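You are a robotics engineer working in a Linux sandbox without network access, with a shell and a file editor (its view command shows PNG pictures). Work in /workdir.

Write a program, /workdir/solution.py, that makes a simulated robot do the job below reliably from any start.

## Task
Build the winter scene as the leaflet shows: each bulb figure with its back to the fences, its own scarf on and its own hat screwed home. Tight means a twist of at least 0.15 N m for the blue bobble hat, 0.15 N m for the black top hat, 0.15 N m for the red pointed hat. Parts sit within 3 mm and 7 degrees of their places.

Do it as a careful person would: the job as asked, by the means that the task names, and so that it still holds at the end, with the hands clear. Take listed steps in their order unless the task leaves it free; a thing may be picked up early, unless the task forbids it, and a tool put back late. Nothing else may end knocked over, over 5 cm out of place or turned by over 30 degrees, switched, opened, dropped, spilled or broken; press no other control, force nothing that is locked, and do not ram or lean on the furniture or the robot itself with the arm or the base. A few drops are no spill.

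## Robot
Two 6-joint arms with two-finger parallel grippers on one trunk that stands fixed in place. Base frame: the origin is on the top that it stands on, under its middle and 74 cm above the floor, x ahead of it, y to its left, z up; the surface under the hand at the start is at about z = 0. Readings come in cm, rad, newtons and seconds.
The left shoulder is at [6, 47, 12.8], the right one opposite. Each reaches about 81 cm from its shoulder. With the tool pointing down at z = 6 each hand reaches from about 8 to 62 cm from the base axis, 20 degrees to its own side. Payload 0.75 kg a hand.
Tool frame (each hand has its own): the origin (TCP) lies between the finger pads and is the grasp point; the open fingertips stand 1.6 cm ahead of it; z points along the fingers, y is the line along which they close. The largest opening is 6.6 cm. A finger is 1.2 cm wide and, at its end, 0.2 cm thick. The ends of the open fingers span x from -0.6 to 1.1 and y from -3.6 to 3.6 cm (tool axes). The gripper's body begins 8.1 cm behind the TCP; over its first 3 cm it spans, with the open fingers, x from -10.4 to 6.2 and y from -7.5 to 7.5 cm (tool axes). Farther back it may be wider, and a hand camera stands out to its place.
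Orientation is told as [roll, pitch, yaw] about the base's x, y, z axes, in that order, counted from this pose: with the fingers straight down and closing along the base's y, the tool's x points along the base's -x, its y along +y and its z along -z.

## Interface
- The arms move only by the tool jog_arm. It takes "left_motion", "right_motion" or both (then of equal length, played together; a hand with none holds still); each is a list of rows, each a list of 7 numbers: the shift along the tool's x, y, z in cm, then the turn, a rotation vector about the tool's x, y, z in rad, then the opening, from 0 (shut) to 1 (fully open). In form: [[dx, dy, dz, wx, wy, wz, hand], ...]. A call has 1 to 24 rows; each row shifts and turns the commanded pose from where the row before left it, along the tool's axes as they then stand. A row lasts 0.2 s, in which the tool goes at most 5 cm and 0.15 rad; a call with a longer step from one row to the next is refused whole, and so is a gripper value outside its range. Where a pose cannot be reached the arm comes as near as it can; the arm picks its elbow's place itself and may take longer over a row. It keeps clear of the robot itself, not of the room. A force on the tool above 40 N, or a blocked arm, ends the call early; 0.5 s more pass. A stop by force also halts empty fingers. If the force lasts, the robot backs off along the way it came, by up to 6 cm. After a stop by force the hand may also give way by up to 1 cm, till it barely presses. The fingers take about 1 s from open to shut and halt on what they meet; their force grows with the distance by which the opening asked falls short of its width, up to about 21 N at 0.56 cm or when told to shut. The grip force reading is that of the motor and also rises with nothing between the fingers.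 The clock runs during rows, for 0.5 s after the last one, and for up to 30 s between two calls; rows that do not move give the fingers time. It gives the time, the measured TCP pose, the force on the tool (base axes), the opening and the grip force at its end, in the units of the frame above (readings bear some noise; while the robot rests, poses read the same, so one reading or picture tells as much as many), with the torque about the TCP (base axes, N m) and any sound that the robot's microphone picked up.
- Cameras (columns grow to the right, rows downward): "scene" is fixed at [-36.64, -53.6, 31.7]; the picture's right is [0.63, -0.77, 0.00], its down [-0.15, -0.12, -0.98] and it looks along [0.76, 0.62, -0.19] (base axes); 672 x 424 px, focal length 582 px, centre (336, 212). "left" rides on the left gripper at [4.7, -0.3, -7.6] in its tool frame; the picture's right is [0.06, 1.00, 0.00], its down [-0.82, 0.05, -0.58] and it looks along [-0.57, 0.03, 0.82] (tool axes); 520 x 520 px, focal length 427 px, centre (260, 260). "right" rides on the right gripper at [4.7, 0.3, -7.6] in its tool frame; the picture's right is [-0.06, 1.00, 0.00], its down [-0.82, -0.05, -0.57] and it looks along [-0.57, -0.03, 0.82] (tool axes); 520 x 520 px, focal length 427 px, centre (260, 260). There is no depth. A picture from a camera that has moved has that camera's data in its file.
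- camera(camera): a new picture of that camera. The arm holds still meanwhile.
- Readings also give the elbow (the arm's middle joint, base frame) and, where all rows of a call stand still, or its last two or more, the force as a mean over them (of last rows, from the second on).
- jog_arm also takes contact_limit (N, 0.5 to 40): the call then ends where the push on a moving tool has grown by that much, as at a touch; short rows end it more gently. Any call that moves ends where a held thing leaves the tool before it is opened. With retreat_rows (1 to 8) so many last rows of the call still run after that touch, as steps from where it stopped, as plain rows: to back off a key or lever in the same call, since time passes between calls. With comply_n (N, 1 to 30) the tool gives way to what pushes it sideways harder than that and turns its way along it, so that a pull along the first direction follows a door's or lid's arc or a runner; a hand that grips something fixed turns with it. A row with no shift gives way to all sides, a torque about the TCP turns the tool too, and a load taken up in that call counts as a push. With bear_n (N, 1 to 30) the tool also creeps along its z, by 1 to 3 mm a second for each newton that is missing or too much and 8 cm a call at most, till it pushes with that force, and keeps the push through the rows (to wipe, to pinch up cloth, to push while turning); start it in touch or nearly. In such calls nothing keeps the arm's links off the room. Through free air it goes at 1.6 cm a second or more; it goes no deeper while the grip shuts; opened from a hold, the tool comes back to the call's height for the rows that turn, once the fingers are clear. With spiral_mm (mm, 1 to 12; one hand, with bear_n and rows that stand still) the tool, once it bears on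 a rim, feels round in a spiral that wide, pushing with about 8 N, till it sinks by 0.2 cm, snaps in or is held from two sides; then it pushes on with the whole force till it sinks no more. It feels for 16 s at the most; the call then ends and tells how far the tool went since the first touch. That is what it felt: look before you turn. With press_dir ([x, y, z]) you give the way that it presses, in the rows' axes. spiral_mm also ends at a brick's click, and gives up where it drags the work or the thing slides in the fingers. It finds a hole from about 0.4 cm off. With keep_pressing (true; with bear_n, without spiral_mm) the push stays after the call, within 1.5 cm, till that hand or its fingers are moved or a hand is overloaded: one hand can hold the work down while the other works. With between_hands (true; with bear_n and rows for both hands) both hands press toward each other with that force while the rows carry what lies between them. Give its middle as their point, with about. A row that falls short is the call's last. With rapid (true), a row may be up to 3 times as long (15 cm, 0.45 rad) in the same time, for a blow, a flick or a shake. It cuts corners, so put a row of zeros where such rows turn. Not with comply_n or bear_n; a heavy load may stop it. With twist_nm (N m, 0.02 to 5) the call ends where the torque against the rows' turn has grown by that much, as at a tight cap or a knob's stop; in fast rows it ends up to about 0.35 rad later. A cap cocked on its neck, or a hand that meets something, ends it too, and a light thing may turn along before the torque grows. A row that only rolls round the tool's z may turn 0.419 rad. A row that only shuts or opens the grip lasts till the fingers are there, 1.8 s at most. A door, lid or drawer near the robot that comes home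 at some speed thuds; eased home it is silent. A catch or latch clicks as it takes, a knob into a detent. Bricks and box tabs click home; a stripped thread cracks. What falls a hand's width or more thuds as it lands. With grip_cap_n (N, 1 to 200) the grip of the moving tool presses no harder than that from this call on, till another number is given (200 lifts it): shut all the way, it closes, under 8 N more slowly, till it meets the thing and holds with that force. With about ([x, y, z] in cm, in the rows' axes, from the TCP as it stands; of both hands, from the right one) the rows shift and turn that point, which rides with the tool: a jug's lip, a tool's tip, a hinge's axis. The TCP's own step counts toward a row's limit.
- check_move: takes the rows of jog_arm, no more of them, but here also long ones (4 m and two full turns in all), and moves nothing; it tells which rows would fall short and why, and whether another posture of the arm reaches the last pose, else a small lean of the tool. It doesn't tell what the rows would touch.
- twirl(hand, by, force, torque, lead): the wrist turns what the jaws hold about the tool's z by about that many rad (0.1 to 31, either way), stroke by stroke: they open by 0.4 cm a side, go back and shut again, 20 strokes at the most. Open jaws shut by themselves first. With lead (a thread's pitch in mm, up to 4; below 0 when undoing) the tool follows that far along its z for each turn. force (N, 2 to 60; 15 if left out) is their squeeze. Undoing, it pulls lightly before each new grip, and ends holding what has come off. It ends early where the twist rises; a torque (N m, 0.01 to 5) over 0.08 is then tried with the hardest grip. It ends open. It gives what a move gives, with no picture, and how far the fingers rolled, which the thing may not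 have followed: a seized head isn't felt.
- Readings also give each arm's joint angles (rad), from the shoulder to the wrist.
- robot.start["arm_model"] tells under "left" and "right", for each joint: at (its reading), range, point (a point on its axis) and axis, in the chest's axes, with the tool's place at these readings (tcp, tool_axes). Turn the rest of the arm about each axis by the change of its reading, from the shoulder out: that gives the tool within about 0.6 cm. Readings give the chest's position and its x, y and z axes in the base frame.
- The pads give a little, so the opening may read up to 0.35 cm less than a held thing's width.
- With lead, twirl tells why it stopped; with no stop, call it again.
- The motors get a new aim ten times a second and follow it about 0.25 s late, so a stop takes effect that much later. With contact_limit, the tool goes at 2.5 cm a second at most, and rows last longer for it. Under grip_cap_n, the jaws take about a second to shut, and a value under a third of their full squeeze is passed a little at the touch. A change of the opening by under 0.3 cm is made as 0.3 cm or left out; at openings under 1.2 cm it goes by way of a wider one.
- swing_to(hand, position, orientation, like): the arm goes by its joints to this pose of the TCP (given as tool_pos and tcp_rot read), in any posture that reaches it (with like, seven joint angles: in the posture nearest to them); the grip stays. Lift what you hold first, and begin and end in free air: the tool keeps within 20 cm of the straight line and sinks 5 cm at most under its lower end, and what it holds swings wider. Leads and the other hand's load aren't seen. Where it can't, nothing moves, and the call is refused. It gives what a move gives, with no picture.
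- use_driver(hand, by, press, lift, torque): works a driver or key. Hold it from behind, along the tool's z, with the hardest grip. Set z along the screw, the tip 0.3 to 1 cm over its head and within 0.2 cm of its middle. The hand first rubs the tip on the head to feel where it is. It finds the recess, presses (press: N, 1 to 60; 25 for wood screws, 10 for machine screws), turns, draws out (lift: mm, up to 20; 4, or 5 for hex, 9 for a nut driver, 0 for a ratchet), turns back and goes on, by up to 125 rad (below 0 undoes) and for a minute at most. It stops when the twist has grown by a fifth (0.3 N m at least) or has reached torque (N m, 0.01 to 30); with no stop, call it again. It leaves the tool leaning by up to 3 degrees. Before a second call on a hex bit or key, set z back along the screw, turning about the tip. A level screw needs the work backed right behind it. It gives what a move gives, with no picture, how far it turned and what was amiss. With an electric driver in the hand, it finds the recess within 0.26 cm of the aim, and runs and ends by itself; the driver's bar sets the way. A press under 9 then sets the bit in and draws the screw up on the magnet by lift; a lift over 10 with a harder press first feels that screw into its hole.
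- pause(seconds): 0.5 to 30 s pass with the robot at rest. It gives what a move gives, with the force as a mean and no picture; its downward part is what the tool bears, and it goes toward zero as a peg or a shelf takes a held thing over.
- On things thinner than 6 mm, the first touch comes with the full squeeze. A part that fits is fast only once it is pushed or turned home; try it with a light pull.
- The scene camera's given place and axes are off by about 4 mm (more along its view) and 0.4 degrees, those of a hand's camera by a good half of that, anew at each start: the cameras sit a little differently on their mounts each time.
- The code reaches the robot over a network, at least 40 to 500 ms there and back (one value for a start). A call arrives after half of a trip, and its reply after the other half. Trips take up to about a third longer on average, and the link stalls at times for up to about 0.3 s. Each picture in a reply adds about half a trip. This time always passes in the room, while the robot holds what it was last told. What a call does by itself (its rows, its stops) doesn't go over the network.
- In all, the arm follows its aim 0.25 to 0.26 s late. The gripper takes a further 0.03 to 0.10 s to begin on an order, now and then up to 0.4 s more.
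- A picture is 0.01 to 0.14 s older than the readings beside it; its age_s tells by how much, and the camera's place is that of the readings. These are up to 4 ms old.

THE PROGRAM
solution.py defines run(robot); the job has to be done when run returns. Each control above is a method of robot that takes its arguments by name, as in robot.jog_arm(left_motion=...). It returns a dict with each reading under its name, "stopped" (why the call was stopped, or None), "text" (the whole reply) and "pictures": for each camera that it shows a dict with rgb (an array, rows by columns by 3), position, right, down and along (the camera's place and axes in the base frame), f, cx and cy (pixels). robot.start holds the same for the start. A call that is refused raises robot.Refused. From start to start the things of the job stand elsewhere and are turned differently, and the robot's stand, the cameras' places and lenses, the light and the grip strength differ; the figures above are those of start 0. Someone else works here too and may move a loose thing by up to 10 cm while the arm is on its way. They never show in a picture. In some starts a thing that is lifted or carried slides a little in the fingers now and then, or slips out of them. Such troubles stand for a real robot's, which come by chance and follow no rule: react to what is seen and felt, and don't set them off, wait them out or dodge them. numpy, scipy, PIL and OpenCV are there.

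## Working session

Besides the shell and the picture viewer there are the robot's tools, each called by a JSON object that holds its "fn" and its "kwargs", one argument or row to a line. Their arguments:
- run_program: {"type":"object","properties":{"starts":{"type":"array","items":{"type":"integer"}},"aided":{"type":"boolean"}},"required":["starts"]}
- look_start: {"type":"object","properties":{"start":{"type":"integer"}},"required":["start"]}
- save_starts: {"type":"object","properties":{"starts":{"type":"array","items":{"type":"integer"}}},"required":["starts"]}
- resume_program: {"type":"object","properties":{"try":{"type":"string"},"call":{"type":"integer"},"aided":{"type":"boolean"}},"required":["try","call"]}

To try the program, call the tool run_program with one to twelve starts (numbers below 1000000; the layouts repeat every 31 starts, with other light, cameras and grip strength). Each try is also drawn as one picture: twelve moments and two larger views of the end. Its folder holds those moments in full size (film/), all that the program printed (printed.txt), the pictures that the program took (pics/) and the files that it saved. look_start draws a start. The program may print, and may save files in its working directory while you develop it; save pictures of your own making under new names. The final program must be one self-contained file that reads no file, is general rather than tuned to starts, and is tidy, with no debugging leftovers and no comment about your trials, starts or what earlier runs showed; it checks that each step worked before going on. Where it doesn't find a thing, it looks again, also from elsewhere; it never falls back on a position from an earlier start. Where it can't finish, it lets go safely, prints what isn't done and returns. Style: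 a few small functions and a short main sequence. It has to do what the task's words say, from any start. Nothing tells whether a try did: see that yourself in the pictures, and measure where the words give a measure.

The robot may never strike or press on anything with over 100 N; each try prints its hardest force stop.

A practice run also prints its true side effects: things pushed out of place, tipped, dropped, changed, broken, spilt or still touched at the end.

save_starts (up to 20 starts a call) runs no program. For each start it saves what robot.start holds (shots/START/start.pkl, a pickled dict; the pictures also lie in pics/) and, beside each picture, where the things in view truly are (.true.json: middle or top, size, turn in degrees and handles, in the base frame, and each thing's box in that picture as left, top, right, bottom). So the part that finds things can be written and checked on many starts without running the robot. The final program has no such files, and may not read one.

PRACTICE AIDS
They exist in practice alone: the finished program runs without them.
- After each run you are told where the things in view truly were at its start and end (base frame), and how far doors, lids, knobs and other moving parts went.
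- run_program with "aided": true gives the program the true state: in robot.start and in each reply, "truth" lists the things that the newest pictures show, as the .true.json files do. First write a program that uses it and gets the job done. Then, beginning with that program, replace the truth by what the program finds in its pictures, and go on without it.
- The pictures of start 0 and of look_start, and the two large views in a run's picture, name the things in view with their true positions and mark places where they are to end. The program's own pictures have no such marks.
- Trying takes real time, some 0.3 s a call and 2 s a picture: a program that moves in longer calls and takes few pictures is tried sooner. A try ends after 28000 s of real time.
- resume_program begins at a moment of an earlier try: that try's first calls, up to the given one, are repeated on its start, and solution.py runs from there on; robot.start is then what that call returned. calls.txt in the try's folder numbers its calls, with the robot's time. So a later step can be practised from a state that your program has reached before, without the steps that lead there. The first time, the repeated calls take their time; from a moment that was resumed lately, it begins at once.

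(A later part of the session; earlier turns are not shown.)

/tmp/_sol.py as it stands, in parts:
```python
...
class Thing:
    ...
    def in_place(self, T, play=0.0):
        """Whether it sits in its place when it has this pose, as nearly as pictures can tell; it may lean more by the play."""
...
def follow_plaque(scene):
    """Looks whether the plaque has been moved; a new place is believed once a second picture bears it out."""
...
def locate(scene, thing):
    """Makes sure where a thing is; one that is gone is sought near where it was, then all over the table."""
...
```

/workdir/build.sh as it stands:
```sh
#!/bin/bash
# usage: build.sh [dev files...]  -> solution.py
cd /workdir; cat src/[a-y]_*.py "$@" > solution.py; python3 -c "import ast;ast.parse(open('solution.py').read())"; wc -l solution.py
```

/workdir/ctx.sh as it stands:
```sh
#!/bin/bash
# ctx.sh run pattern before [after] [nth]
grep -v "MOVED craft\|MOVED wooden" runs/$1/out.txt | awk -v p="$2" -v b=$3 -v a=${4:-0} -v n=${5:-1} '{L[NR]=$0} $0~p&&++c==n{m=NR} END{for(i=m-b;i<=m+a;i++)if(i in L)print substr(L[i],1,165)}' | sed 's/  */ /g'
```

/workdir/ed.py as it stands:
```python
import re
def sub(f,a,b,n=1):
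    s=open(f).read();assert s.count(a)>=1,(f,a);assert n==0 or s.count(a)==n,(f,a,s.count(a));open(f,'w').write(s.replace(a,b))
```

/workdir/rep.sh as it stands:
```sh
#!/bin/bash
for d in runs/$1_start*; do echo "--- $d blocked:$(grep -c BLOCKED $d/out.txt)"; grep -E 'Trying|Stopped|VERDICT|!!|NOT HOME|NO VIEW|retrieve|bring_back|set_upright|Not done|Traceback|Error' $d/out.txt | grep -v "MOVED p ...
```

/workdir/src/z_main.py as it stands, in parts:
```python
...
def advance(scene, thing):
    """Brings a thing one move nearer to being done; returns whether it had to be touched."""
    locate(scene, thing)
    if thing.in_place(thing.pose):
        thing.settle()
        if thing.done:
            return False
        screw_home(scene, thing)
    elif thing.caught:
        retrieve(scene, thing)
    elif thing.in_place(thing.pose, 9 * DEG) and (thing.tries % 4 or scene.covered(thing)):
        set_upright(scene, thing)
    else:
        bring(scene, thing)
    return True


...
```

View /workdir/v/a.png

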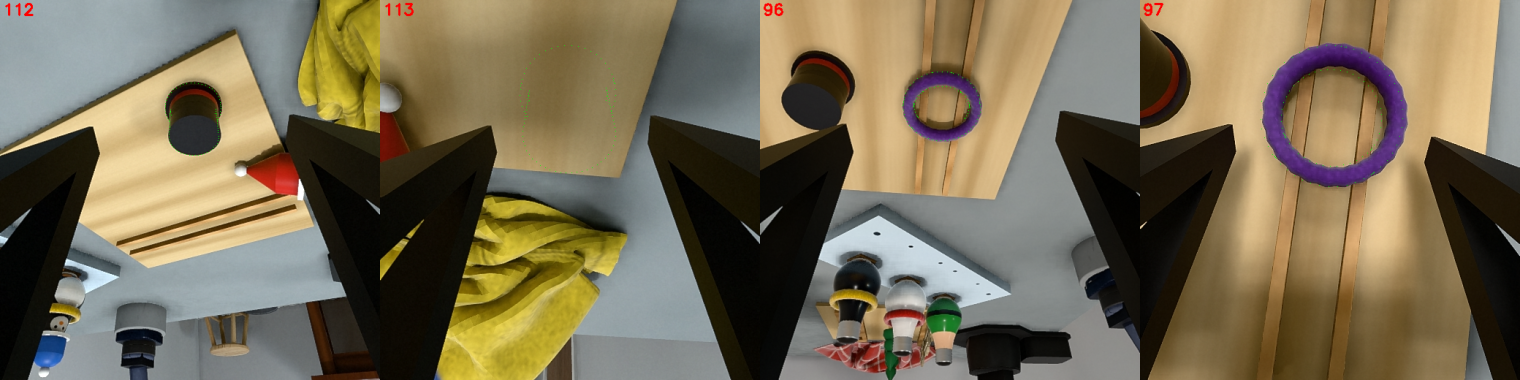

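```bash
cd /workdir && cat > _e.py <<'EOF'
from ed import sub
sub('src/z_main.py',"""    locate(scene, thing)
    if thing.in_place(thing.pose):
""","""    locate(scene, thing)
    if thing.tries > 1 and not thing.in_place(thing.pose):
        follow_plaque(scene)
    if thing.in_place(thing.pose):
""")
EOF
python3 _e.py; ./build.sh src/z_main.py exp/log.py; ls runs/073_start155; grep -h " shut " runs/073*/out.txt | awk '{print $3}' | sort | uniq -c; grep -h "of 0.42" runs/073*/out.txt | sed 's/  */ /g' | awk '{print $3,$7,$9,$NF}' | sort -n | awk '{printf "%s; ",$0}'; grep -h " shut 5" runs/073*/out.txt | head
```

```text
2470 solution.py
cal.pkl
calls.txt
film
film.png
log.pkl
out.txt
pics
printed.txt
solution.py
start.pkl
states.pkl
     33 2
     12 3
      3 4
      2 5
0.03 12.8 True tq-0.02']; 0.04 12.5 True tq0.07']; 0.06 12.8 True tq-0.02']; 0.06 13.1 True tq0.10']; 0.09 12.6 True tq0.02']; 0.09 13.0 True tq0.03']; 0.12 12.7 True tq0.00']; 0.12 12.8 True tq0.03']; 0.14 12.8 True tq0.04']; 0.15 12.7 True tq0.06']; 0.15 13.0 True tq-0.04']; 0.17 12.8 True tq0.02']; 0.18 12.6 True tq-0.01']; 0.18 12.9 True tq0.00']; 0.20 12.9 True tq0.03']; 0.20 13.0 True tq-0.05']; 0.22 12.4 True tq0.07']; 0.24 12.9 True tq-0.05']; 0.26 12.7 True tq0.04']; 0.28 12.7 True tq-0.01']; 0.29 13.0 True tq0.05']; 0.31 13.0 True tq-0.07']; 0.32 12.6 True tq0.06']; 0.32 12.8 True tq-0.03']; 0.33 12.5 True tq0.05']; 0.33 12.8 True tq-0.08']; 0.33 12.8 True tq-0.10']; 0.34 13.0 True tq0.17']; 0.37 12.7 True tq-0.01']; 0.38 13.1 True tq0.05']; 0.40 12.6 False tq0.33']; 0.40 12.7 False tq0.32']; 0.40 12.7 False tq0.33']; 0.40 12.7 True tq0.17']; 0.40 12.8 False tq0.31']; 0.40 13.0 False tq0.32']; 0.41 12.7 False tq0.34']; 0.41 12.8 False tq0.35']; 0.41 12.9 False tq0.09'];  1156   shut 5 ['[-0.05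 -0.21 -0.4 ]', '[ 0.31 -0.06  0.18]', '[-0.1  -0.12 -0.44]', '[0.12 0.   0.37]', '[-0.02 -0.17 -0.22]'] 0.01
 2309   shut 5 ['[-0.07 -0.11 -0.26]', '[0.08 0.22 0.27]', '[ 0.03 -0.22 -0.39]', '[ 0.12 -0.03  0.47]', '[ 0.09 -0.09 -0.31]'] -0.01
```

{"fn": "run_program", "kwargs": {
  "starts": [158,159,160,161,162,164,165,166,167,168,169,170],
  "aided": true
}}

```text
start 158: the program ran to its end; ended at 2337 s after 1088 calls; force stops 0; side effects: none; picture: runs/074_start158/film.png
truly, at the start (base frame, cm): pale blue plaque middle [24.1, 12.6, 0.9], turned -7.0 degrees; penguin bulb middle [44.7, 37.3, 6.6], turned -92.0 degrees; yellow scarf ring middle [31.0, -30.3, 2.0], turned 90.0 degrees; snowman bulb middle [44.4, 29.8, 6.6], turned -2.0 degrees; red scarf ring middle [31.0, -14.7, 2.0], turned 90.0 degrees; elf bulb middle [45.0, 44.8, 6.6], turned -92.0 degrees; purple scarf ring middle [31.0, -22.5, 2.0], turned 90.0 degrees; wooden fir tree middle [36.0, 45.7, 5.7], turned 88.0 degrees; craft stick fence middle [29.0, 44.0, 4.0], turned -92.0 degrees; wooden fir tree middle [32.9, 27.2, 5.7], turned -120.0 degrees; craft stick fence middle [28.4, 32.0, 4.0], turned -92.0 degrees; black top hat middle [40.1, -29.9, 2.5], turned 3.0 degrees; red pointed hat middle [48.3, -14.0, 2.2], turned 66.0 degrees; hat board middle [37.0, -22.5, 0.8], turned -90.0 degrees; figure board middle [37.7, 37.6, 1.2], turned -92.0 degrees; winter scene leaflet middle [63.0, 7.5, 13.3], turned -90.0 degrees
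truly, at the end (base frame, cm): pale blue plaque middle [27.5, 14.0, 0.9], turned -25.0 degrees; penguin bulb middle [18.2, 15.2, 6.5], turned -27.0 degrees; yellow scarf ring middle [18.2, 15.1, 7.4], turned 72.0 degrees; snowman bulb middle [26.4, 11.4, 6.5], turned -27.0 degrees; red scarf ring middle [26.4, 11.5, 7.4], turned 34.0 degrees; elf bulb middle [34.5, 7.7, 6.5], turned -27.0 degrees; purple scarf ring middle [34.6, 7.7, 7.4], turned -83.0 degrees; wooden fir tree middle [40.5, 12.4, 5.6], turned 157.0 degrees; craft stick fence middle [25.4, 20.5, 3.9], turned 156.0 degrees; wooden fir tree middle [17.9, 22.9, 5.6], turned -121.0 degrees; craft stick fence middle [33.9, 16.5, 3.9], turned 155.0 degrees; blue bobble hat middle [18.2, 15.2, 12.4], turned -29.0 degrees; black top hat middle [26.4, 11.4, 11.8], turned -41.0 degrees; red pointed hat middle [34.5, 7.7, 13.2], turned 168.0 degrees; yellow t-shirt middle [43.2, -46.9, 3.1], its own corners (two of the hem, then the upper outer ends) [[44.3, -50.1, 0.9], [45.0, -47.5, 0.1], [51.8, -41.1, 0.1], [33.2, -49.6, 0.2]], the middle of its top edge [41.5, -42.5, 0.2], 21% lying open; figure board middle [37.6, 37.7, 1.2], turned -93.0 degrees

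start 159: the program ran to its end; ended at 3618 s after 1651 calls; force stops 0; side effects: none; picture: runs/074_start159/film.png
truly, at the start (base frame, cm): pale blue plaque middle [33.1, 5.4, 0.9], turned -156.0 degrees; penguin bulb middle [43.8, 34.0, 6.6], turned -89.0 degrees; yellow scarf ring middle [31.8, -36.4, 2.0], turned 90.0 degrees; snowman bulb middle [44.0, 26.5, 6.6], turned 1.0 degrees; red scarf ring middle [31.9, -20.8, 2.0], turned 90.0 degrees; elf bulb middle [59.9, 45.0, 2.6], turned -88.0 degrees; purple scarf ring middle [31.8, -28.6, 2.0], turned 90.0 degrees; wooden fir tree middle [36.4, 38.6, 5.7], turned 85.0 degrees; craft stick fence middle [27.7, 39.7, 4.0], turned -89.0 degrees; wooden fir tree middle [36.7, 30.5, 5.7], turned 24.0 degrees; craft stick fence middle [28.0, 27.7, 4.0], turned -89.0 degrees; blue bobble hat middle [44.8, -30.5, 3.1], turned -92.0 degrees; black top hat middle [40.5, -38.5, 2.5], turned 56.0 degrees; red pointed hat middle [42.4, -18.6, 2.2], turned 21.0 degrees; hat board middle [37.8, -28.6, 0.8], turned -90.0 degrees; figure board middle [36.8, 33.8, 1.2], turned -89.0 degrees
truly, at the end (base frame, cm): pale blue plaque middle [33.1, 5.4, 0.9], turned -156.0 degrees; penguin bulb middle [40.1, 11.5, 6.5], turned -156.0 degrees; yellow scarf ring middle [40.1, 11.4, 7.4], turned 91.0 degrees; snowman bulb middle [31.9, 7.9, 6.5], turned -159.0 degrees; red scarf ring middle [32.0, 8.0, 7.4], turned -78.0 degrees; elf bulb middle [23.7, 4.3, 6.5], turned -156.0 degrees; purple scarf ring middle [23.7, 4.4, 7.4], turned 163.0 degrees; wooden fir tree middle [46.1, 6.7, 5.6], turned -158.0 degrees; craft stick fence middle [39.3, 2.7, 3.9], turned 24.0 degrees; wooden fir tree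 middle [23.3, -3.3, 5.6], turned 27.0 degrees; craft stick fence middle [30.8, -1.1, 3.9], turned 24.0 degrees; blue bobble hat middle [40.1, 11.5, 12.4], turned 6.0 degrees; black top hat middle [31.9, 7.9, 11.8], turned -15.0 degrees; red pointed hat middle [23.7, 4.3, 13.2], turned -142.0 degrees; yellow t-shirt middle [43.2, -51.9, 3.1], its own corners (two of the hem, then the upper outer ends) [[44.3, -55.1, 0.9], [45.0, -52.5, 0.1], [51.8, -46.1, 0.1], [33.2, -54.6, 0.2]], the middle of its top edge [41.5, -47.5, 0.2], 21% lying open; figure board middle [36.8, 33.5, 1.2], turned -88.0 degrees

start 160: the program ran to its end; ended at 2063 s after 1026 calls; force stops 0; side effects: none; picture: runs/074_start160/film.png
truly, at the start (base frame, cm): pale blue plaque middle [31.0, 2.9, 0.9], turned -172.0 degrees; penguin bulb middle [44.0, 32.5, 6.6], turned -90.0 degrees; yellow scarf ring middle [31.0, -35.3, 2.0], turned 90.0 degrees; snowman bulb middle [48.3, 24.4, 6.6], turned -165.0 degrees; red scarf ring middle [31.0, -19.7, 2.0], turned 90.0 degrees; elf bulb middle [44.0, 40.0, 6.6], turned -90.0 degrees; purple scarf ring middle [31.0, -27.5, 2.0], turned 90.0 degrees; wooden fir tree middle [35.0, 40.5, 5.7], turned 90.0 degrees; craft stick fence middle [28.0, 38.5, 4.0], turned -90.0 degrees; wooden fir tree middle [40.2, 22.0, 5.7], turned -105.0 degrees; craft stick fence middle [28.0, 26.5, 4.0], turned -90.0 degrees; blue bobble hat middle [50.5, -16.4, 2.8], turned -88.0 degrees; black top hat middle [49.8, -31.4, 2.5], turned -116.0 degrees; red pointed hat middle [41.1, -21.1, 2.2], turned 112.0 degrees; hat board middle [37.0, -27.5, 0.8], turned -90.0 degrees; winter scene leaflet middle [63.0, 2.5, 13.3], turned -90.0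 degrees
truly, at the end (base frame, cm): pale blue plaque middle [30.9, 3.0, 0.9], turned -171.0 degrees; penguin bulb middle [39.4, 7.1, 6.5], turned -174.0 degrees; yellow scarf ring middle [39.5, 7.1, 7.4], turned -89.0 degrees; snowman bulb middle [30.5, 5.7, 6.5], turned -171.0 degrees; red scarf ring middle [30.5, 5.7, 7.4], turned -75.0 degrees; elf bulb middle [21.6, 4.4, 6.5], turned -171.0 degrees; purple scarf ring middle [21.6, 4.4, 7.4], turned -20.0 degrees; wooden fir tree middle [43.8, 0.9, 5.6], turned 104.0 degrees; craft stick fence middle [36.3, -1.3, 3.9], turned -171.0 degrees; wooden fir tree middle [19.2, -2.9, 5.6], turned 12.0 degrees; craft stick fence middle [27.1, -2.6, 3.9], turned 9.0 degrees; blue bobble hat middle [39.4, 7.1, 12.4], turned -9.0 degrees; black top hat middle [30.5, 5.7, 11.8], turned -89.0 degrees; red pointed hat middle [21.6, 4.4, 13.2], turned -172.0 degrees; yellow t-shirt middle [43.2, -51.9, 3.1], its own corners (two of the hem, then the upper outer ends) [[44.3, -55.1, 0.9], [45.0, -52.5, 0.1], [51.8, -46.1, 0.1], [33.2, -54.6, 0.2]], the middle of its top edge [41.5, -47.5, 0.2], 21% lying open; figure board middle [36.9, 32.6, 1.2], turned -90.0 degrees

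start 161: the program ran to its end; ended at 2736 s after 1310 calls; force stops 0; side effects: none; picture: runs/074_start161/film.png
truly, at the start (base frame, cm): pale blue plaque middle [33.9, -2.6, 0.9], turned 18.0 degrees; penguin bulb middle [44.5, 28.4, 6.6], turned -95.0 degrees; yellow scarf ring middle [31.0, -40.3, 2.0], turned 90.0 degrees; snowman bulb middle [43.9, 20.9, 6.6], turned -5.0 degrees; red scarf ring middle [31.0, -24.7, 2.0], turned 90.0 degrees; elf bulb middle [45.2, 35.9, 6.6], turned -95.0 degrees; purple scarf ring middle [31.0, -32.5, 2.0], turned 90.0 degrees; wooden fir tree middle [37.6, 27.2, 5.7], turned 71.0 degrees; craft stick fence middle [29.1, 35.8, 4.0], turned -95.0 degrees; wooden fir tree middle [34.9, 21.2, 5.7], turned 85.0 degrees; craft stick fence middle [28.1, 23.8, 4.0], turned -95.0 degrees; blue bobble hat middle [38.3, -27.6, 3.1], turned 36.0 degrees; black top hat middle [50.8, -39.5, 2.3], turned -14.0 degrees; red pointed hat middle [50.0, -29.3, 2.0], turned 150.0 degrees; figure board middle [37.6, 29.0, 1.2], turned -95.0 degrees; hat board middle [37.0, -32.5, 0.8], turned -90.0 degrees
truly, at the end (base frame, cm): pale blue plaque middle [32.7, -4.0, 0.9], turned 17.0 degrees; penguin bulb middle [24.9, -9.3, 6.5], turned 14.0 degrees; yellow scarf ring middle [24.9, -9.3, 7.4], turned 20.0 degrees; snowman bulb middle [33.5, -6.7, 6.5], turned 15.0 degrees; red scarf ring middle [33.5, -6.7, 7.4], turned 16.0 degrees; elf bulb middle [1.9, -14.1, 2.8], turned -117.0 degrees; purple scarf ring middle [-1.9, -11.9, 2.2], turned 22.0 degrees; wooden fir tree middle [37.6, 27.2, 5.7], turned 71.0 degrees; craft stick fence middle [29.1, 35.8, 4.0], turned -95.0 degrees; wooden fir tree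 middle [34.9, 21.2, 5.7], turned 85.0 degrees; craft stick fence middle [28.1, 23.8, 4.0], turned -95.0 degrees; blue bobble hat middle [24.9, -9.3, 12.4], turned 58.0 degrees; black top hat middle [33.5, -6.7, 11.8], turned -16.0 degrees; red pointed hat middle [-4.1, -10.5, 1.6], turned 53.0 degrees; yellow t-shirt middle [43.2, -56.9, 3.1], its own corners (two of the hem, then the upper outer ends) [[44.3, -60.1, 0.9], [45.0, -57.5, 0.1], [51.8, -51.1, 0.1], [33.2, -59.6, 0.2]], the middle of its top edge [41.5, -52.5, 0.2], 21% lying open; red tea towel middle [39.1, 53.6, 1.7], its own corners [[39.8, 44.3, 0.8], [22.1, 50.2, 0.9], [58.7, 54.6, 0.1], [38.8, 44.5, 0.1]], 37% lying open

start 162: the program ran to its end; ended at 2793 s after 1114 calls; force stops 0; side effects: none; picture: runs/074_start162/film.png
truly, at the start (base frame, cm): pale blue plaque middle [37.6, 7.6, 0.9], turned -94.0 degrees; penguin bulb middle [44.0, 38.3, 6.6], turned -86.0 degrees; snowman bulb middle [44.6, 30.8, 6.6], turned 4.0 degrees; red scarf ring middle [31.0, -14.7, 2.0], turned 90.0 degrees; elf bulb middle [43.5, 45.8, 6.6], turned -86.0 degrees; purple scarf ring middle [31.0, -22.5, 2.0], turned 90.0 degrees; wooden fir tree middle [34.5, 45.6, 5.7], turned 94.0 degrees; craft stick fence middle [27.6, 43.0, 4.0], turned -86.0 degrees; wooden fir tree middle [37.3, 30.9, 5.7], turned 71.0 degrees; craft stick fence middle [28.6, 31.1, 4.0], turned -86.0 degrees; blue bobble hat middle [51.1, -22.5, 2.9], turned 78.0 degrees; black top hat middle [47.2, -31.1, 2.5], turned 137.0 degrees; red pointed hat middle [44.1, -14.6, 2.2], turned -24.0 degrees; hat board middle [37.0, -22.5, 0.8], turned -90.0 degrees; figure board middle [37.1, 37.7, 1.2],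 turned -86.0 degrees; winter scene leaflet middle [63.0, 7.5, 13.3], turned -90.0 degrees
truly, at the end (base frame, cm): pale blue plaque middle [37.4, 7.7, 0.9], turned -95.0 degrees; penguin bulb middle [35.3, 17.0, 6.5], turned -97.0 degrees; yellow scarf ring middle [35.3, 17.0, 7.4], turned -13.0 degrees; snowman bulb middle [34.5, 7.9, 6.5], turned -95.0 degrees; red scarf ring middle [34.6, 8.0, 7.4], turned 89.0 degrees; elf bulb middle [33.8, -1.0, 6.5], turned -95.0 degrees; purple scarf ring middle [33.8, -1.0, 7.4], turned -104.0 degrees; wooden fir tree middle [42.4, 19.9, 5.6], turned 17.0 degrees; craft stick fence middle [42.0, 2.6, 3.9], turned 85.0 degrees; wooden fir tree middle [40.3, -5.0, 5.6], turned 58.0 degrees; craft stick fence middle [42.7, 12.0, 3.9], turned 85.0 degrees; blue bobble hat middle [35.3, 17.0, 12.4], turned 149.0 degrees; black top hat middle [34.5, 7.9, 11.8], turned 86.0 degrees; red pointed hat middle [33.8, -1.0, 13.2], turned -151.0 degrees; yellow t-shirt middle [43.2, -46.9, 3.1], its own corners (two of the hem, then the upper outer ends) [[44.3, -50.1, 0.9], [45.0, -47.5, 0.1], [51.8, -41.1, 0.1], [33.2, -49.6, 0.2]], the middle of its top edge [41.5, -42.5, 0.2], 21% lying open; figure board middle [37.0, 37.8, 1.2], turned -86.0 degrees

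start 164: the program ran to its end; ended at 2280 s after 1103 calls; force stops 0; side effects: none; picture: runs/074_start164/film.png
truly, at the start (base frame, cm): pale blue plaque middle [25.9, 8.1, 0.9], turned 19.0 degrees; penguin bulb middle [44.0, 37.5, 6.6], turned -90.0 degrees; yellow scarf ring middle [32.6, -30.9, 2.0], turned 91.0 degrees; snowman bulb middle [48.5, 29.3, 6.6], turned 102.0 degrees; red scarf ring middle [32.4, -15.3, 2.0], turned 91.0 degrees; elf bulb middle [44.0, 45.0, 6.6], turned -90.0 degrees; purple scarf ring middle [32.5, -23.1, 2.0], turned 91.0 degrees; wooden fir tree middle [37.1, 41.9, 5.7], turned -103.0 degrees; craft stick fence middle [28.0, 43.5, 4.0], turned -90.0 degrees; wooden fir tree middle [38.4, 27.8, 5.7], turned -130.0 degrees; craft stick fence middle [28.0, 31.5, 4.0], turned -90.0 degrees; blue bobble hat middle [40.1, -33.0, 3.1], turned 161.0 degrees; black top hat middle [50.4, -26.5, 2.5], turned 126.0 degrees; red pointed hat middle [22.8, -10.4, 1.4], turned 29.0 degrees; hat board middle [38.5, -23.0, 0.8], turned -89.0 degrees; figure board middle [37.0, 37.5, 1.2], turned -90.0 degrees
truly, at the end (base frame, cm): pale blue plaque middle [29.4, 10.1, 0.9], turned 18.0 degrees; penguin bulb middle [21.8, 4.6, 6.5], turned 16.0 degrees; yellow scarf ring middle [21.8, 4.5, 7.4], turned -145.0 degrees; snowman bulb middle [30.3, 7.4, 6.5], turned 16.0 degrees; red scarf ring middle [30.3, 7.5, 7.4], turned 73.0 degrees; elf bulb middle [38.8, 10.3, 6.5], turned 16.0 degrees; purple scarf ring middle [38.8, 10.3, 7.4], turned -85.0 degrees; wooden fir tree middle [16.3, 9.9, 5.6], turned -98.0 degrees; craft stick fence middle [32.3, 16.4, 3.9], turned -162.0 degrees; wooden fir tree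 middle [40.0, 17.8, 5.6], turned 78.0 degrees; craft stick fence middle [23.4, 13.4, 3.9], turned -162.0 degrees; blue bobble hat middle [21.8, 4.6, 12.4], turned -67.0 degrees; black top hat middle [30.3, 7.4, 11.8], turned -53.0 degrees; red pointed hat middle [38.8, 10.3, 13.2], turned -129.0 degrees; yellow t-shirt middle [43.2, -46.9, 3.1], its own corners (two of the hem, then the upper outer ends) [[44.3, -50.1, 0.9], [45.0, -47.5, 0.1], [51.8, -41.1, 0.1], [33.2, -49.6, 0.2]], the middle of its top edge [41.5, -42.5, 0.2], 21% lying open; figure board middle [36.8, 37.6, 1.2], turned -90.0 degrees

start 165: the program ran to its end; ended at 2095 s after 1001 calls; force stops 0; side effects: none; picture: runs/074_start165/film.png
truly, at the start (base frame, cm): pale blue plaque middle [29.2, 8.3, 0.9], turned -22.0 degrees; penguin bulb middle [44.2, 37.3, 6.6], turned -98.0 degrees; yellow scarf ring middle [31.0, -30.3, 2.0], turned 90.0 degrees; snowman bulb middle [43.2, 29.9, 6.6], turned -8.0 degrees; red scarf ring middle [31.0, -14.7, 2.0], turned 90.0 degrees; elf bulb middle [45.2, 44.8, 6.6], turned -98.0 degrees; purple scarf ring middle [31.0, -22.5, 2.0], turned 90.0 degrees; wooden fir tree middle [38.0, 46.5, 5.7], turned -150.0 degrees; craft stick fence middle [29.2, 45.4, 4.0], turned -98.0 degrees; wooden fir tree middle [36.7, 32.8, 5.7], turned -113.0 degrees; craft stick fence middle [27.6, 33.5, 4.0], turned -98.0 degrees; blue bobble hat middle [41.9, -15.1, 3.1], turned -77.0 degrees; black top hat middle [46.9, -30.5, 2.5], turned -96.0 degrees; red pointed hat middle [49.5, -16.4, 2.0], turned 46.0 degrees; hat board middle [37.0, -22.5, 0.8], turned -90.0 degrees; figure board middle [37.3, 38.3, 1.2], turned -98.0 degrees
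truly, at the end (base frame, cm): pale blue plaque middle [29.2, 8.3, 0.9], turned -23.0 degrees; penguin bulb middle [19.8, 9.3, 6.5], turned -25.0 degrees; yellow scarf ring middle [19.8, 9.3, 7.4], turned -41.0 degrees; snowman bulb middle [28.1, 5.8, 6.5], turned -25.0 degrees; red scarf ring middle [28.1, 5.7, 7.4], turned -79.0 degrees; elf bulb middle [36.4, 2.3, 6.5], turned -23.0 degrees; purple scarf ring middle [36.4, 2.3, 7.4], turned 72.0 degrees; wooden fir tree middle [42.3, 7.1, 5.6], turned -155.0 degrees; craft stick fence middle [26.9, 14.8, 3.9], turned 157.0 degrees; wooden fir tree middle [19.3, 16.9, 5.6], turned -113.0 degrees; craft stick fence middle [35.5, 11.0, 3.9], turned 157.0 degrees; blue bobble hat middle [19.8, 9.3, 12.4], turned -109.0 degrees; black top hat middle [28.1, 5.8, 11.8], turned -175.0 degrees; red pointed hat middle [36.4, 2.3, 13.2], turned -163.0 degrees; yellow t-shirt middle [43.2, -46.9, 3.1], its own corners (two of the hem, then the upper outer ends) [[44.3, -50.1, 0.9], [45.0, -47.5, 0.1], [51.8, -41.1, 0.1], [33.2, -49.6, 0.2]], the middle of its top edge [41.5, -42.5, 0.2], 21% lying open; figure board middle [37.3, 38.3, 1.2], turned -98.0 degrees

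start 166: the program ran to its end; ended at 2838 s after 1159 calls; force stops 0; side effects: none; picture: runs/074_start166/film.png
truly, at the start (base frame, cm): pale blue plaque middle [28.5, 12.5, 0.9], turned -22.0 degrees; penguin bulb middle [44.0, 42.5, 6.6], turned -90.0 degrees; yellow scarf ring middle [31.0, -25.3, 2.0], turned 90.0 degrees; snowman bulb middle [44.0, 35.0, 6.6], turned 0.0 degrees; red scarf ring middle [31.0, -9.7, 2.0], turned 90.0 degrees; elf bulb middle [44.0, 50.0, 6.6], turned -90.0 degrees; purple scarf ring middle [31.0, -17.5, 2.0], turned 90.0 degrees; wooden fir tree middle [35.0, 50.5, 5.7], turned 90.0 degrees; craft stick fence middle [28.0, 48.5, 4.0], turned -90.0 degrees; wooden fir tree middle [33.2, 32.9, 5.7], turned -122.0 degrees; craft stick fence middle [28.0, 36.5, 4.0], turned -90.0 degrees; blue bobble hat middle [40.5, -15.4, 3.1], turned 124.0 degrees; black top hat middle [49.5, -23.9, 2.5], turned -115.0 degrees; red pointed hat middle [47.3, -6.8, 2.0], turned 156.0 degrees; hat board middle [37.0, -17.5, 0.8], turned -90.0 degrees; figure board middle [37.0, 42.5, 1.2], turned -90.0 degrees
truly, at the end (base frame, cm): pale blue plaque middle [28.5, 12.3, 0.9], turned -24.0 degrees; penguin bulb middle [19.2, 13.3, 6.5], turned -24.0 degrees; yellow scarf ring middle [19.2, 13.4, 7.4], turned -55.0 degrees; snowman bulb middle [27.4, 9.7, 6.5], turned -25.0 degrees; red scarf ring middle [27.4, 9.6, 7.4], turned 1.0 degrees; elf bulb middle [35.7, 6.1, 6.5], turned -24.0 degrees; purple scarf ring middle [35.7, 6.0, 7.4], turned 76.0 degrees; wooden fir tree middle [18.7, 20.9, 5.6], turned 68.0 degrees; craft stick fence middle [26.2, 18.7, 3.9], turned 157.0 degrees; craft stick fence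 middle [34.8, 14.9, 3.9], turned 156.0 degrees; blue bobble hat middle [19.2, 13.3, 12.4], turned 143.0 degrees; black top hat middle [27.4, 9.7, 11.8], turned 178.0 degrees; red pointed hat middle [35.7, 6.1, 13.2], turned 12.0 degrees; yellow t-shirt middle [43.2, -41.9, 3.1], its own corners (two of the hem, then the upper outer ends) [[44.3, -45.1, 0.9], [45.0, -42.5, 0.1], [51.8, -36.1, 0.1], [33.2, -44.6, 0.2]], the middle of its top edge [41.5, -37.5, 0.2], 21% lying open; figure board middle [37.0, 42.5, 1.2], turned -90.0 degrees; red tea towel middle [39.1, 68.6, 1.7], its own corners [[39.8, 59.3, 0.8], [22.1, 65.2, 0.9], [58.7, 69.6, 0.1], [38.8, 59.5, 0.1]], 37% lying open

start 167: the program ran to its end; ended at 2837 s after 1309 calls; force stops 0; side effects: none; picture: runs/074_start167/film.png
truly, at the start (base frame, cm): pale blue plaque middle [34.6, 8.1, 0.9], turned -164.0 degrees; penguin bulb middle [44.0, 37.5, 6.6], turned -90.0 degrees; yellow scarf ring middle [31.0, -30.3, 2.0], turned 90.0 degrees; snowman bulb middle [44.0, 30.0, 6.6], turned 0.0 degrees; red scarf ring middle [31.0, -14.7, 2.0], turned 90.0 degrees; elf bulb middle [44.0, 45.0, 6.6], turned -90.0 degrees; purple scarf ring middle [31.0, -22.5, 2.0], turned 90.0 degrees; wooden fir tree middle [36.6, 33.2, 5.7], turned 118.0 degrees; craft stick fence middle [28.0, 43.5, 4.0], turned -90.0 degrees; wooden fir tree middle [28.2, 17.3, 1.8], turned -93.0 degrees; craft stick fence middle [28.0, 31.5, 4.0], turned -90.0 degrees; blue bobble hat middle [51.4, -29.4, 2.8], turned -7.0 degrees; black top hat middle [41.3, -22.7, 2.5], turned 138.0 degrees; red pointed hat middle [48.4, -15.2, 2.2], turned 14.0 degrees; hat board middle [37.0, -22.5, 0.8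], turned -90.0 degrees; figure board middle [37.0, 37.5, 1.2], turned -90.0 degrees
truly, at the end (base frame, cm): pale blue plaque middle [34.4, 7.4, 0.9], turned -162.0 degrees; penguin bulb middle [42.2, 12.8, 6.5], turned -164.0 degrees; yellow scarf ring middle [42.2, 12.8, 7.4], turned 79.0 degrees; snowman bulb middle [33.6, 10.1, 6.5], turned -164.0 degrees; red scarf ring middle [33.6, 10.1, 7.4], turned 90.0 degrees; elf bulb middle [25.0, 7.4, 6.5], turned -165.0 degrees; purple scarf ring middle [25.0, 7.4, 7.4], turned -60.0 degrees; wooden fir tree middle [47.6, 7.4, 5.6], turned 32.0 degrees; craft stick fence middle [31.5, 1.3, 3.9], turned 18.0 degrees; wooden fir tree middle [23.7, -0.1, 5.6], turned -110.0 degrees; craft stick fence middle [40.5, 4.1, 3.9], turned 18.0 degrees; blue bobble hat middle [42.2, 12.8, 12.4], turned 79.0 degrees; black top hat middle [33.6, 10.1, 11.8], turned -23.0 degrees; red pointed hat middle [25.0, 7.4, 13.2], turned -163.0 degrees; yellow t-shirt middle [43.2, -46.9, 3.1], its own corners (two of the hem, then the upper outer ends) [[44.3, -50.1, 0.9], [45.0, -47.5, 0.1], [51.8, -41.1, 0.1], [33.2, -49.6, 0.2]], the middle of its top edge [41.5, -42.5, 0.2], 21% lying open; figure board middle [36.9, 37.6, 1.2], turned -90.0 degrees

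start 168: the program ran to its end; ended at 3905 s after 1607 calls; force stops 0; side effects: none; picture: runs/074_start168/film.png
truly, at the start (base frame, cm): pale blue plaque middle [32.7, 6.9, 0.9], turned 0.0 degrees; penguin bulb middle [44.0, 37.5, 6.6], turned -90.0 degrees; yellow scarf ring middle [31.1, -29.7, 2.0], turned 86.0 degrees; snowman bulb middle [44.0, 30.0, 6.6], turned 0.0 degrees; red scarf ring middle [32.2, -14.2, 2.0], turned 86.0 degrees; elf bulb middle [44.0, 45.0, 6.6], turned -90.0 degrees; purple scarf ring middle [31.6, -22.0, 2.0], turned 86.0 degrees; wooden fir tree middle [35.0, 45.5, 5.7], turned 90.0 degrees; craft stick fence middle [28.0, 43.5, 4.0], turned -90.0 degrees; wooden fir tree middle [35.0, 29.5, 5.7], turned 90.0 degrees; craft stick fence middle [28.0, 31.5, 4.0], turned -90.0 degrees; blue bobble hat middle [24.3, -11.9, 2.9], turned 71.0 degrees; black top hat middle [48.0, -31.9, 2.5], turned 65.0 degrees; red pointed hat middle [38.6, -32.4, 2.2], turned -29.0 degrees; hat board middle [37.6, -22.4, 0.8], turned -94.0 degrees; figure board middle [37.0, 37.5, 1.2], turned -90.0 degrees
truly, at the end (base frame, cm): pale blue plaque middle [32.8, 6.9, 0.9], turned -2.0 degrees; penguin bulb middle [23.7, 4.5, 6.5], turned -4.0 degrees; yellow scarf ring middle [23.7, 4.5, 7.4], turned 119.0 degrees; snowman bulb middle [32.7, 4.1, 6.5], turned -4.0 degrees; red scarf ring middle [32.7, 4.1, 7.4], turned 89.0 degrees; elf bulb middle [41.7, 3.7, 6.5], turned -3.0 degrees; purple scarf ring middle [41.8, 3.6, 7.4], turned 25.0 degrees; wooden fir tree middle [20.5, 11.4, 5.6], turned 97.0 degrees; craft stick fence middle [28.3, 12.1, 3.9], turned 177.0 degrees; wooden fir tree middle [45.5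, 10.4, 5.6], turned -175.0 degrees; craft stick fence middle [37.8, 11.7, 3.9], turned 178.0 degrees; blue bobble hat middle [23.7, 4.5, 12.4], turned 62.0 degrees; black top hat middle [32.7, 4.1, 11.8], turned -117.0 degrees; red pointed hat middle [41.7, 3.7, 13.2], turned -172.0 degrees; yellow t-shirt middle [43.2, -46.9, 3.1], its own corners (two of the hem, then the upper outer ends) [[44.3, -50.1, 0.9], [45.0, -47.5, 0.1], [51.8, -41.1, 0.1], [33.2, -49.6, 0.2]], the middle of its top edge [41.5, -42.5, 0.2], 21% lying open; figure board middle [36.9, 37.5, 1.2], turned -90.0 degrees

start 169: the program ran to its end; ended at 2577 s after 1144 calls; force stops 0; side effects: none; picture: runs/074_start169/film.png
truly, at the start (base frame, cm): pale blue plaque middle [25.5, 17.2, 0.9], turned -179.0 degrees; penguin bulb middle [56.8, 47.9, 2.6], turned 72.0 degrees; yellow scarf ring middle [26.0, -25.3, 2.0], turned 90.0 degrees; snowman bulb middle [38.5, 34.9, 6.6], turned 0.0 degrees; red scarf ring middle [26.0, -9.7, 2.0], turned 90.0 degrees; elf bulb middle [57.0, 53.6, 2.6], turned 86.0 degrees; purple scarf ring middle [26.0, -17.5, 2.0], turned 90.0 degrees; wooden fir tree middle [35.6, 49.3, 5.7], turned 86.0 degrees; craft stick fence middle [22.6, 48.5, 4.0], turned -90.0 degrees; wooden fir tree middle [29.5, 34.5, 5.7], turned 90.0 degrees; craft stick fence middle [22.5, 36.5, 4.0], turned -90.0 degrees; blue bobble hat middle [42.9, -11.3, 3.1], turned 164.0 degrees; black top hat middle [45.9, -26.0, 2.3], turned 117.0 degrees; red pointed hat middle [33.9, -9.4, 2.2], turned -160.0 degrees; hat board middle [32.0, -17.5, 0.8], turned -90.0 degrees; figure board middle [31.6, 42.5, 1.2], turned -90.0 degrees
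truly, at the end (base frame, cm): pale blue plaque middle [25.3, 17.2, 0.9], turned -180.0 degrees; penguin bulb middle [34.3, 20.0, 6.5], turned -180.0 degrees; yellow scarf ring middle [34.3, 20.0, 7.4], turned 75.0 degrees; snowman bulb middle [25.3, 20.0, 6.5], turned 178.0 degrees; red scarf ring middle [25.3, 20.0, 7.4], turned -26.0 degrees; elf bulb middle [16.3, 20.0, 6.5], turned 178.0 degrees; purple scarf ring middle [16.3, 20.0, 7.4], turned 13.0 degrees; wooden fir tree middle [37.8, 13.2, 5.6], turned -90.0 degrees; craft stick fence middle [20.7, 12.1, 3.9], turned -180.0 degrees; wooden fir tree middle [12.8, 13.2, 5.6], turned 104.0 degrees; craft stick fence middle [30.1, 12.2, 3.9], turned 0.0 degrees; blue bobble hat middle [34.3, 20.0, 12.4], turned 146.0 degrees; black top hat middle [25.3, 20.0, 11.8], turned -125.0 degrees; red pointed hat middle [16.3, 20.0, 13.2], turned 2.0 degrees; yellow t-shirt middle [38.2, -41.9, 3.1], its own corners (two of the hem, then the upper outer ends) [[39.3, -45.1, 0.9], [40.0, -42.5, 0.1], [46.8, -36.1, 0.1], [28.2, -44.6, 0.2]], the middle of its top edge [36.5, -37.5, 0.2], 21% lying open; figure board middle [31.5, 42.5, 1.2], turned -90.0 degrees

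start 170: the program ran to its end; ended at 2048 s after 999 calls; force stops 0; side effects: none; picture: runs/074_start170/film.png
truly, at the start (base frame, cm): pale blue plaque middle [33.9, 8.9, 0.9], turned -7.0 degrees; penguin bulb middle [44.0, 37.5, 6.6], turned -90.0 degrees; yellow scarf ring middle [31.5, -30.2, 2.0], turned 92.0 degrees; snowman bulb middle [44.0, 30.0, 6.6], turned 0.0 degrees; red scarf ring middle [31.1, -14.6, 2.0], turned 92.0 degrees; elf bulb middle [44.0, 45.0, 6.6], turned -90.0 degrees; purple scarf ring middle [31.3, -22.4, 2.0], turned 92.0 degrees; wooden fir tree middle [50.8, 49.2, 4.9], turned -178.0 degrees; craft stick fence middle [28.0, 43.5, 4.0], turned -90.0 degrees; wooden fir tree middle [33.0, 28.7, 5.7], turned -113.0 degrees; craft stick fence middle [28.0, 31.5, 4.0], turned -90.0 degrees; blue bobble hat middle [22.7, -13.1, 2.8], turned 83.0 degrees; black top hat middle [43.1, -33.0, 2.5], turned 149.0 degrees; red pointed hat middle [37.2, -17.2, 2.2], turned -123.0 degrees; hat board middle [37.3, -22.2, 0.8], turned -88.0 degrees; figure board middle [37.0, 37.5, 1.2], turned -90.0 degrees
truly, at the end (base frame, cm): pale blue plaque middle [33.9, 8.7, 0.9], turned -8.0 degrees; penguin bulb middle [24.6, 7.2, 6.5], turned -10.0 degrees; yellow scarf ring middle [24.6, 7.2, 7.4], turned 104.0 degrees; snowman bulb middle [33.5, 6.0, 6.5], turned -10.0 degrees; red scarf ring middle [33.4, 5.9, 7.4], turned 72.0 degrees; elf bulb middle [42.4, 4.7, 6.5], turned -8.0 degrees; purple scarf ring middle [42.4, 4.6, 7.4], turned 73.0 degrees; wooden fir tree middle [46.8, 11.0, 5.6], turned -72.0 degrees; craft stick fence middle [29.9, 14.3, 3.9], turned 172.0 degrees; wooden fir tree middle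 [22.0, 14.5, 5.6], turned -116.0 degrees; craft stick fence middle [39.2, 13.0, 3.9], turned 172.0 degrees; blue bobble hat middle [24.6, 7.2, 12.4], turned 26.0 degrees; black top hat middle [33.5, 6.0, 11.8], turned 96.0 degrees; red pointed hat middle [42.4, 4.7, 13.2], turned -150.0 degrees; yellow t-shirt middle [43.2, -46.9, 3.1], its own corners (two of the hem, then the upper outer ends) [[44.3, -50.1, 0.9], [45.0, -47.5, 0.1], [51.8, -41.1, 0.1], [33.2, -49.6, 0.2]], the middle of its top edge [41.5, -42.5, 0.2], 21% lying open; figure board middle [37.0, 37.5, 1.2], turned -90.0 degrees
```

```bash
cd /workdir; ./rep.sh 074 150 6; grep -h VERDICT runs/074*/out.txt | cut -c1-100
```

```text
--- runs/074_start158 blocked:2
  885   set_upright
 2337  VERDICT OK cpu204 real1654
--- runs/074_start159 blocked:11
  270   !! stopped in row 6 (left hand): the held thing left the tool;  [] [(array([ 0.31, -0.04,  1.51,  0.05,  1.68,  0.6 ]), array([38., 36., 26.])
Trying again: the penguin has slipped out of the fingers.
  527   NO VIEW [56.15 37.47  5.89]
  759   !!MOVED figure board [36.8, 33.8, 1.2] -89.0 0 -> [36.9, 33.4, 1.2] -88.0 0
 2653   !!  [' row 4 (row 4: the arm is stretched; short by 0.6 cm and 0.0 rad)'] [(array([ 0.93,  1.05,  0.25, -0.  ,  1.42, -0.04]), array([45.,  6.
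Trying again: the right arm does not bring the left tree over its place.
--- runs/074_start160 blocked:1
 1767   set_upright
 2063  VERDICT OK cpu195 real1509
--- runs/074_start161 blocked:0
Trying again: the fingers have missed the pointed hat.
 1533   !!MOVED elf bulb [42.2, -4.1, 6.5] 18.0 0 -> [47.5, -8.5, 4.2] 77.0 111
 1533   !!MOVED purple scarf ring [42.3, -4.0, 7.4] -133.0 4 -> [49.4, -11.8, 2.9] -164.0 91
 1730   retrieve
 1759   bring_back
 1810    !!MOVED purple scarf ring [49.4, -11.8, 2.9] -164.0 91 -> [12.1, -6.4, 8.6] -79.0 13
--- runs/074_start162 blocked:2
  776   !! stopped in row 1 (left hand): the held thing left the tool;  [] [(array([1.24, 0.67, 1.29, 0.37, 0.97, 2.09]), array([18., -7.,  2.]), arra
Trying again: the fingers have missed the yellow scarf.
 1002   NOT HOME d[-0.03  0.04  0.84] t0.5 y0.1 [0.9 1.8 1.3] 5.59
 2051   !!MOVED elf bulb [34.3, -1.3, 6.5] -94.0 0 -> [33.9, -1.0, 6.5] -95.0 0
 2051   !!MOVED purple scarf ring [34.2, -1.3, 7.4] -105.0 3 -> [33.9, -1.0, 7.4] -104.0 3
 2655   NOT HOME d[-0.03 -0.02  0.57] t0.5 y0.2 [ 6.2 -6.4  2. ] 2.24
--- runs/074_start164 blocked:3
  917   NOT HOME d[-0.28 -0.18  0.92] t0.7 y0.2 [1.8 1.2 2.8] 5.54
  965   set_upright
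 1931   set_upright
 2280  VERDICT OK cpu201 real1636
--- runs/074_start165 blocked:1
 2095  VERDICT OK cpu199 real1513
--- runs/074_start166 blocked:1
 1992   !!MOVED elf bulb [35.9, 6.4, 6.5] -22.0 0 -> [35.6, 6.1, 6.5] -23.0 0
 1992   !!MOVED purple scarf ring [36.0, 6.4, 7.4] 79.0 4 -> [35.7, 6.0, 7.4] 77.0 3
 2004   retrieve
 2065   retrieve
 2132   retrieve
 2193   retrieve
--- runs/074_start167 blocked:5
  384   !! stopped in row 21 (left hand): the held thing left the tool;  [] [(array([0.78, 0.17, 1.41, 0.05, 1.54, 0.44]), array([35., 17., 21.]), arr
Trying again: the snowman has slipped out of the fingers.
 2079   set_upright
 2156   !! stopped in row 18 (left hand): the held thing left the tool;  ['heard: thud'] [(array([ 0.58,  0.04,  1.61,  0.03,  1.16, -0.06]), array([4
Trying again: the left tree has slipped out of the fingers.
 2435   !!MOVED purple scarf ring [25.1, 8.0, 7.4] -61.0 1 -> [25.0, 7.6, 7.4] -60.0 1
--- runs/074_start168 blocked:5
  593   !!  [' row 20 (row 20: joint 6 at its end (1 is at the shoulder); short by 0.1 cm and 0.105 rad)'] [(array([0.87, 0.62, 0.93, 0.02, 1.42, 3.05
  620   !!  [' row 20 (row 20: joint 6 at its end (1 is at the shoulder); short by 0.1 cm and 0.122 rad)'] [(array([0.88, 0.6 , 1.02, 0.  , 1.35, 3.06
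  647   !!  [' row 19 (row 19: joint 6 at its end (1 is at the shoulder); short by 0.2 cm and 0.105 rad)'] [(array([0.88, 0.63, 0.96, 0.01, 1.39, 3.05
  674   !!  [' row 19 (row 19: joint 6 at its end (1 is at the shoulder); short by 0.2 cm and 0.105 rad)'] [(array([0.87, 0.61, 1.01, 0.01, 1.35, 3.06
  701   !!  [' row 19 (row 19: joint 6 at its end (1 is at the shoulder); short by 0.2 cm and 0.105 rad)'] [(array([0.88, 0.63, 0.96, 0.01, 1.38, 3.06
  728   !!  [' row 20 (row 20: joint 6 at its end (1 is at the shoulder); short by 0.2 cm and 0.105 rad)'] [(array([0.88, 0.61, 1.02, 0.02, 1.35, 3.06
--- runs/074_start169 blocked:1
 1516   NOT HOME d[-0.   -0.09  1.03] t0.2 y-0.0 [1.7 5.  2.8] 3.43
 2168   set_upright
 2577  VERDICT OK cpu234 real1776
--- runs/074_start170 blocked:1
  729   NOT HOME d[0.15 0.19 0.65] t0.6 y-0.4 [ 1.   2.8 -1.6] 5.59
 1587   !!MOVED elf bulb [42.6, 5.0, 6.5] -7.0 0 -> [42.4, 4.7, 6.5] -8.0 0
 1587   !!MOVED purple scarf ring [42.6, 5.0, 7.4] 77.0 1 -> [42.4, 4.6, 7.4] 73.0 3
 2006   !!  [" row 24 (row 24: the arm would meet the robot's body; short by 0.3 cm and 0.017 rad)"] [(array([-1.14, -0.51,  1.2 ,  2.31,  2.19, -0.77
 2048  VERDICT OK cpu202 real1482
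 2337  VERDICT OK cpu204 real1654
 3618  VERDICT OK cpu317 real2258
 2063  VERDICT OK cpu195 real1509
 2736  VERDICT ['elf 41.87 t99 y-134', 'purple scarf 45.02 t135 y0', 'pointed hat 48.08 t99 y0', 'le
 2793  VERDICT OK cpu212 real1764
 2280  VERDICT OK cpu201 real1636
 2095  VERDICT OK cpu199 real1513
 2837  VERDICT OK cpu211 real1795
 2837  VERDICT OK cpu254 real1863
 3905  VERDICT OK cpu297 real2294
 2577  VERDICT OK cpu234 real1776
 2048  VERDICT OK cpu202 real1482
```

```bash
cd /workdir && ./ctx.sh 074_start161 "missed the pointed" 16 4 | cut -c1-200; grep -A60 "retrieve" runs/074_start161/out.txt | grep -v "near \|find " | sed 's/  */ /g' | cut -c1-170 | head -24; grep -n "MISSED" runs/07[34]*/out.txt | cut -c1-170
```

```text
 1383 grasp right 3.44 [-0.13 0. 0.06]
 1409 base s0.58 n80 d[-0.07 -0.04 0.06] t0.3 y0.0
 1409 load [129, 130, 131] s0.57 n182 d[-0.06 -0.02 0.03] t1.8 y-0.0 Tmm[ 0.2 1.2 -0.1] tilt 1/0
 1418 lineup 10s d[ 0.05 0.02 -0.02] t0.6 y0.5
 1430 home d[ 0.17 -0.14 -0.08] t1.1 y-0.1 [ 0.2 -1.6 5.4] 3.35
 1436 == pointed hat 3 cpu133 real1124 mem417 call727
 1448 near [132, 133] m1.27(l0.49 s0.78 n188) Terr[-0.01 0.13 -0.05] tilt 0/0 | d[ 0.02 -0.04 -0.03] t0.2 y0.5
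 1460 last 134 m0.69(l0.28 s0.73 n85) [0.04 0.04 0.01] Terr[-0. 0.13 -0.01] tilt 0/0
 1470 shut 2 ['[ 0.02 0.03 -0.26]', '[-0.02 0.07 0.3 ]'] 0.15
 1481 ease True [ 0.02 -0.08 0.64]
 1483 shut 2 ['[ 0.02 -0.08 0.64]', '[ 0.01 -0.08 -0.11]'] 0.12
 1497 ease True [-0.02 -0.08 -0.48]
 1500 shut 2 ['[-0.02 -0.08 -0.48]', '[0.12 0.16 0.28]'] 0.15
 1515 ease True [0.29 0.11 0.44]
 1516 ease False [-0.12 -0.15 -1.36]
 1522 MISSED None want 3.35
Trying again: the fingers have missed the pointed hat.
 1528 review
 1533 !!MOVED elf bulb [42.2, -4.1, 6.5] 18.0 0 -> [47.5, -8.5, 4.2] 77.0 111
 1533 !!MOVED purple scarf ring [42.3, -4.0, 7.4] -133.0 4 -> [49.4, -11.8, 2.9] -164.0 91
 1548 near bobble hat [136, 137, 138, 139] m1.12(l0.48 s0.64 n226) Terr[ 0.06 -0.05 0.04] tilt 0/0 | d[-0.13 0.12 0.08] t0.0 y0.0
 1730 retrieve
 1759 bring_back
 1759 == elf 3 cpu162 real1289 mem417 call871
 1778 plan right p90 @[-0. 0. 11.5] [12. -6. 0.]
 1788 last 182 m0.24(l-0.05 s0.54 n78) [-0.02 0.02 0. ] Terr[ 1.07 -1.72 -0.69] tilt 111/111
 1794 grasp right 3.41 [0.02 0.01 0.01]
 1796 set_down
 1810 !!MOVED purple scarf ring [49.4, -11.8, 2.9] -164.0 91 -> [12.1, -6.4, 8.6] -79.0 13
 1810 !!MOVED red pointed hat [50.8, -14.3, 1.7] -145.0 111 -> [12.0, -6.5, 14.7] -34.0 2
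 1814 load [183, 184, 185] s0.63 n386 d[-0.18 -0.54 -0.4 ] t2.3 y13.5 Tmm[ 0.4 2.3 23.5] tilt 2/2 yaw-0
 1822 home d[-0.57 0.23 0.14] t1.4 y-0.4 [-1.8 -1.7 5.9] 3.41
 1827 == elf 4 cpu170 real1334 mem417 call904
 1833 !!MOVED purple scarf ring [12.0, -6.4, 8.6] -79.0 13 -> [12.8, -5.8, 6.8] -80.0 11
 1833 !!MOVED red pointed hat [11.9, -6.5, 14.7] -34.0 2 -> [12.5, -5.9, 12.9] -35.0 0
 1848 plan right p20 @[ 0. -0. 11.5] in
 1857 last 189 m0.51(l0.09 s0.66 n95) [-0.06 0.03 0.04] Terr[-0.05 -0.07 2.25] tilt 0/0 yaw1
 1863 grasp right 3.47 [-0.04 -0.16 -0.01]
 1869 !!MOVED purple scarf ring [12.8, -5.8, 6.8] -80.0 11 -> [12.8, -5.8, 9.6] -80.0 10
 1869 !!MOVED red pointed hat [12.5, -5.9, 12.9] -35.0 0 -> [12.5, -5.8, 15.7] -35.0 0
 1871 !! stopped in row 5 (right hand): the held thing left the tool; [] [(array([ 1.26, 0.19, 1.41, 0.3 , 1.5 , -1.61]), array([13., -5., 21.]), array([-1. , -4.7, -2.6]
Trying again: the elf has slipped out of the fingers.
 1880 review
 1885 !!MOVED purple scarf ring [12.8, -5.8, 9.6] -80.0 10 -> [-1.9, -11.9, 2.2] 22.0 135
 1885 !!MOVED red pointed hat [12.5, -5.8, 15.7] -35.0 0 -> [-4.1, -10.5, 1.6] 53.0 99
runs/073_start150/out.txt:93: 1068   MISSED None want 5.55
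runs/074_start161/out.txt:151: 1522   MISSED None want 3.35
runs/074_start162/out.txt:66:  782   MISSED (1.17, 0.0, 'stopped in row 1 (left hand): the held thing left the tool; the commanded pose is now the measured one', array([0
runs/074_start168/out.txt:182: 2135   MISSED (0.0, 25.8, None, array([-2.8,  2.6, -0.9]), 159) want 3.35
```

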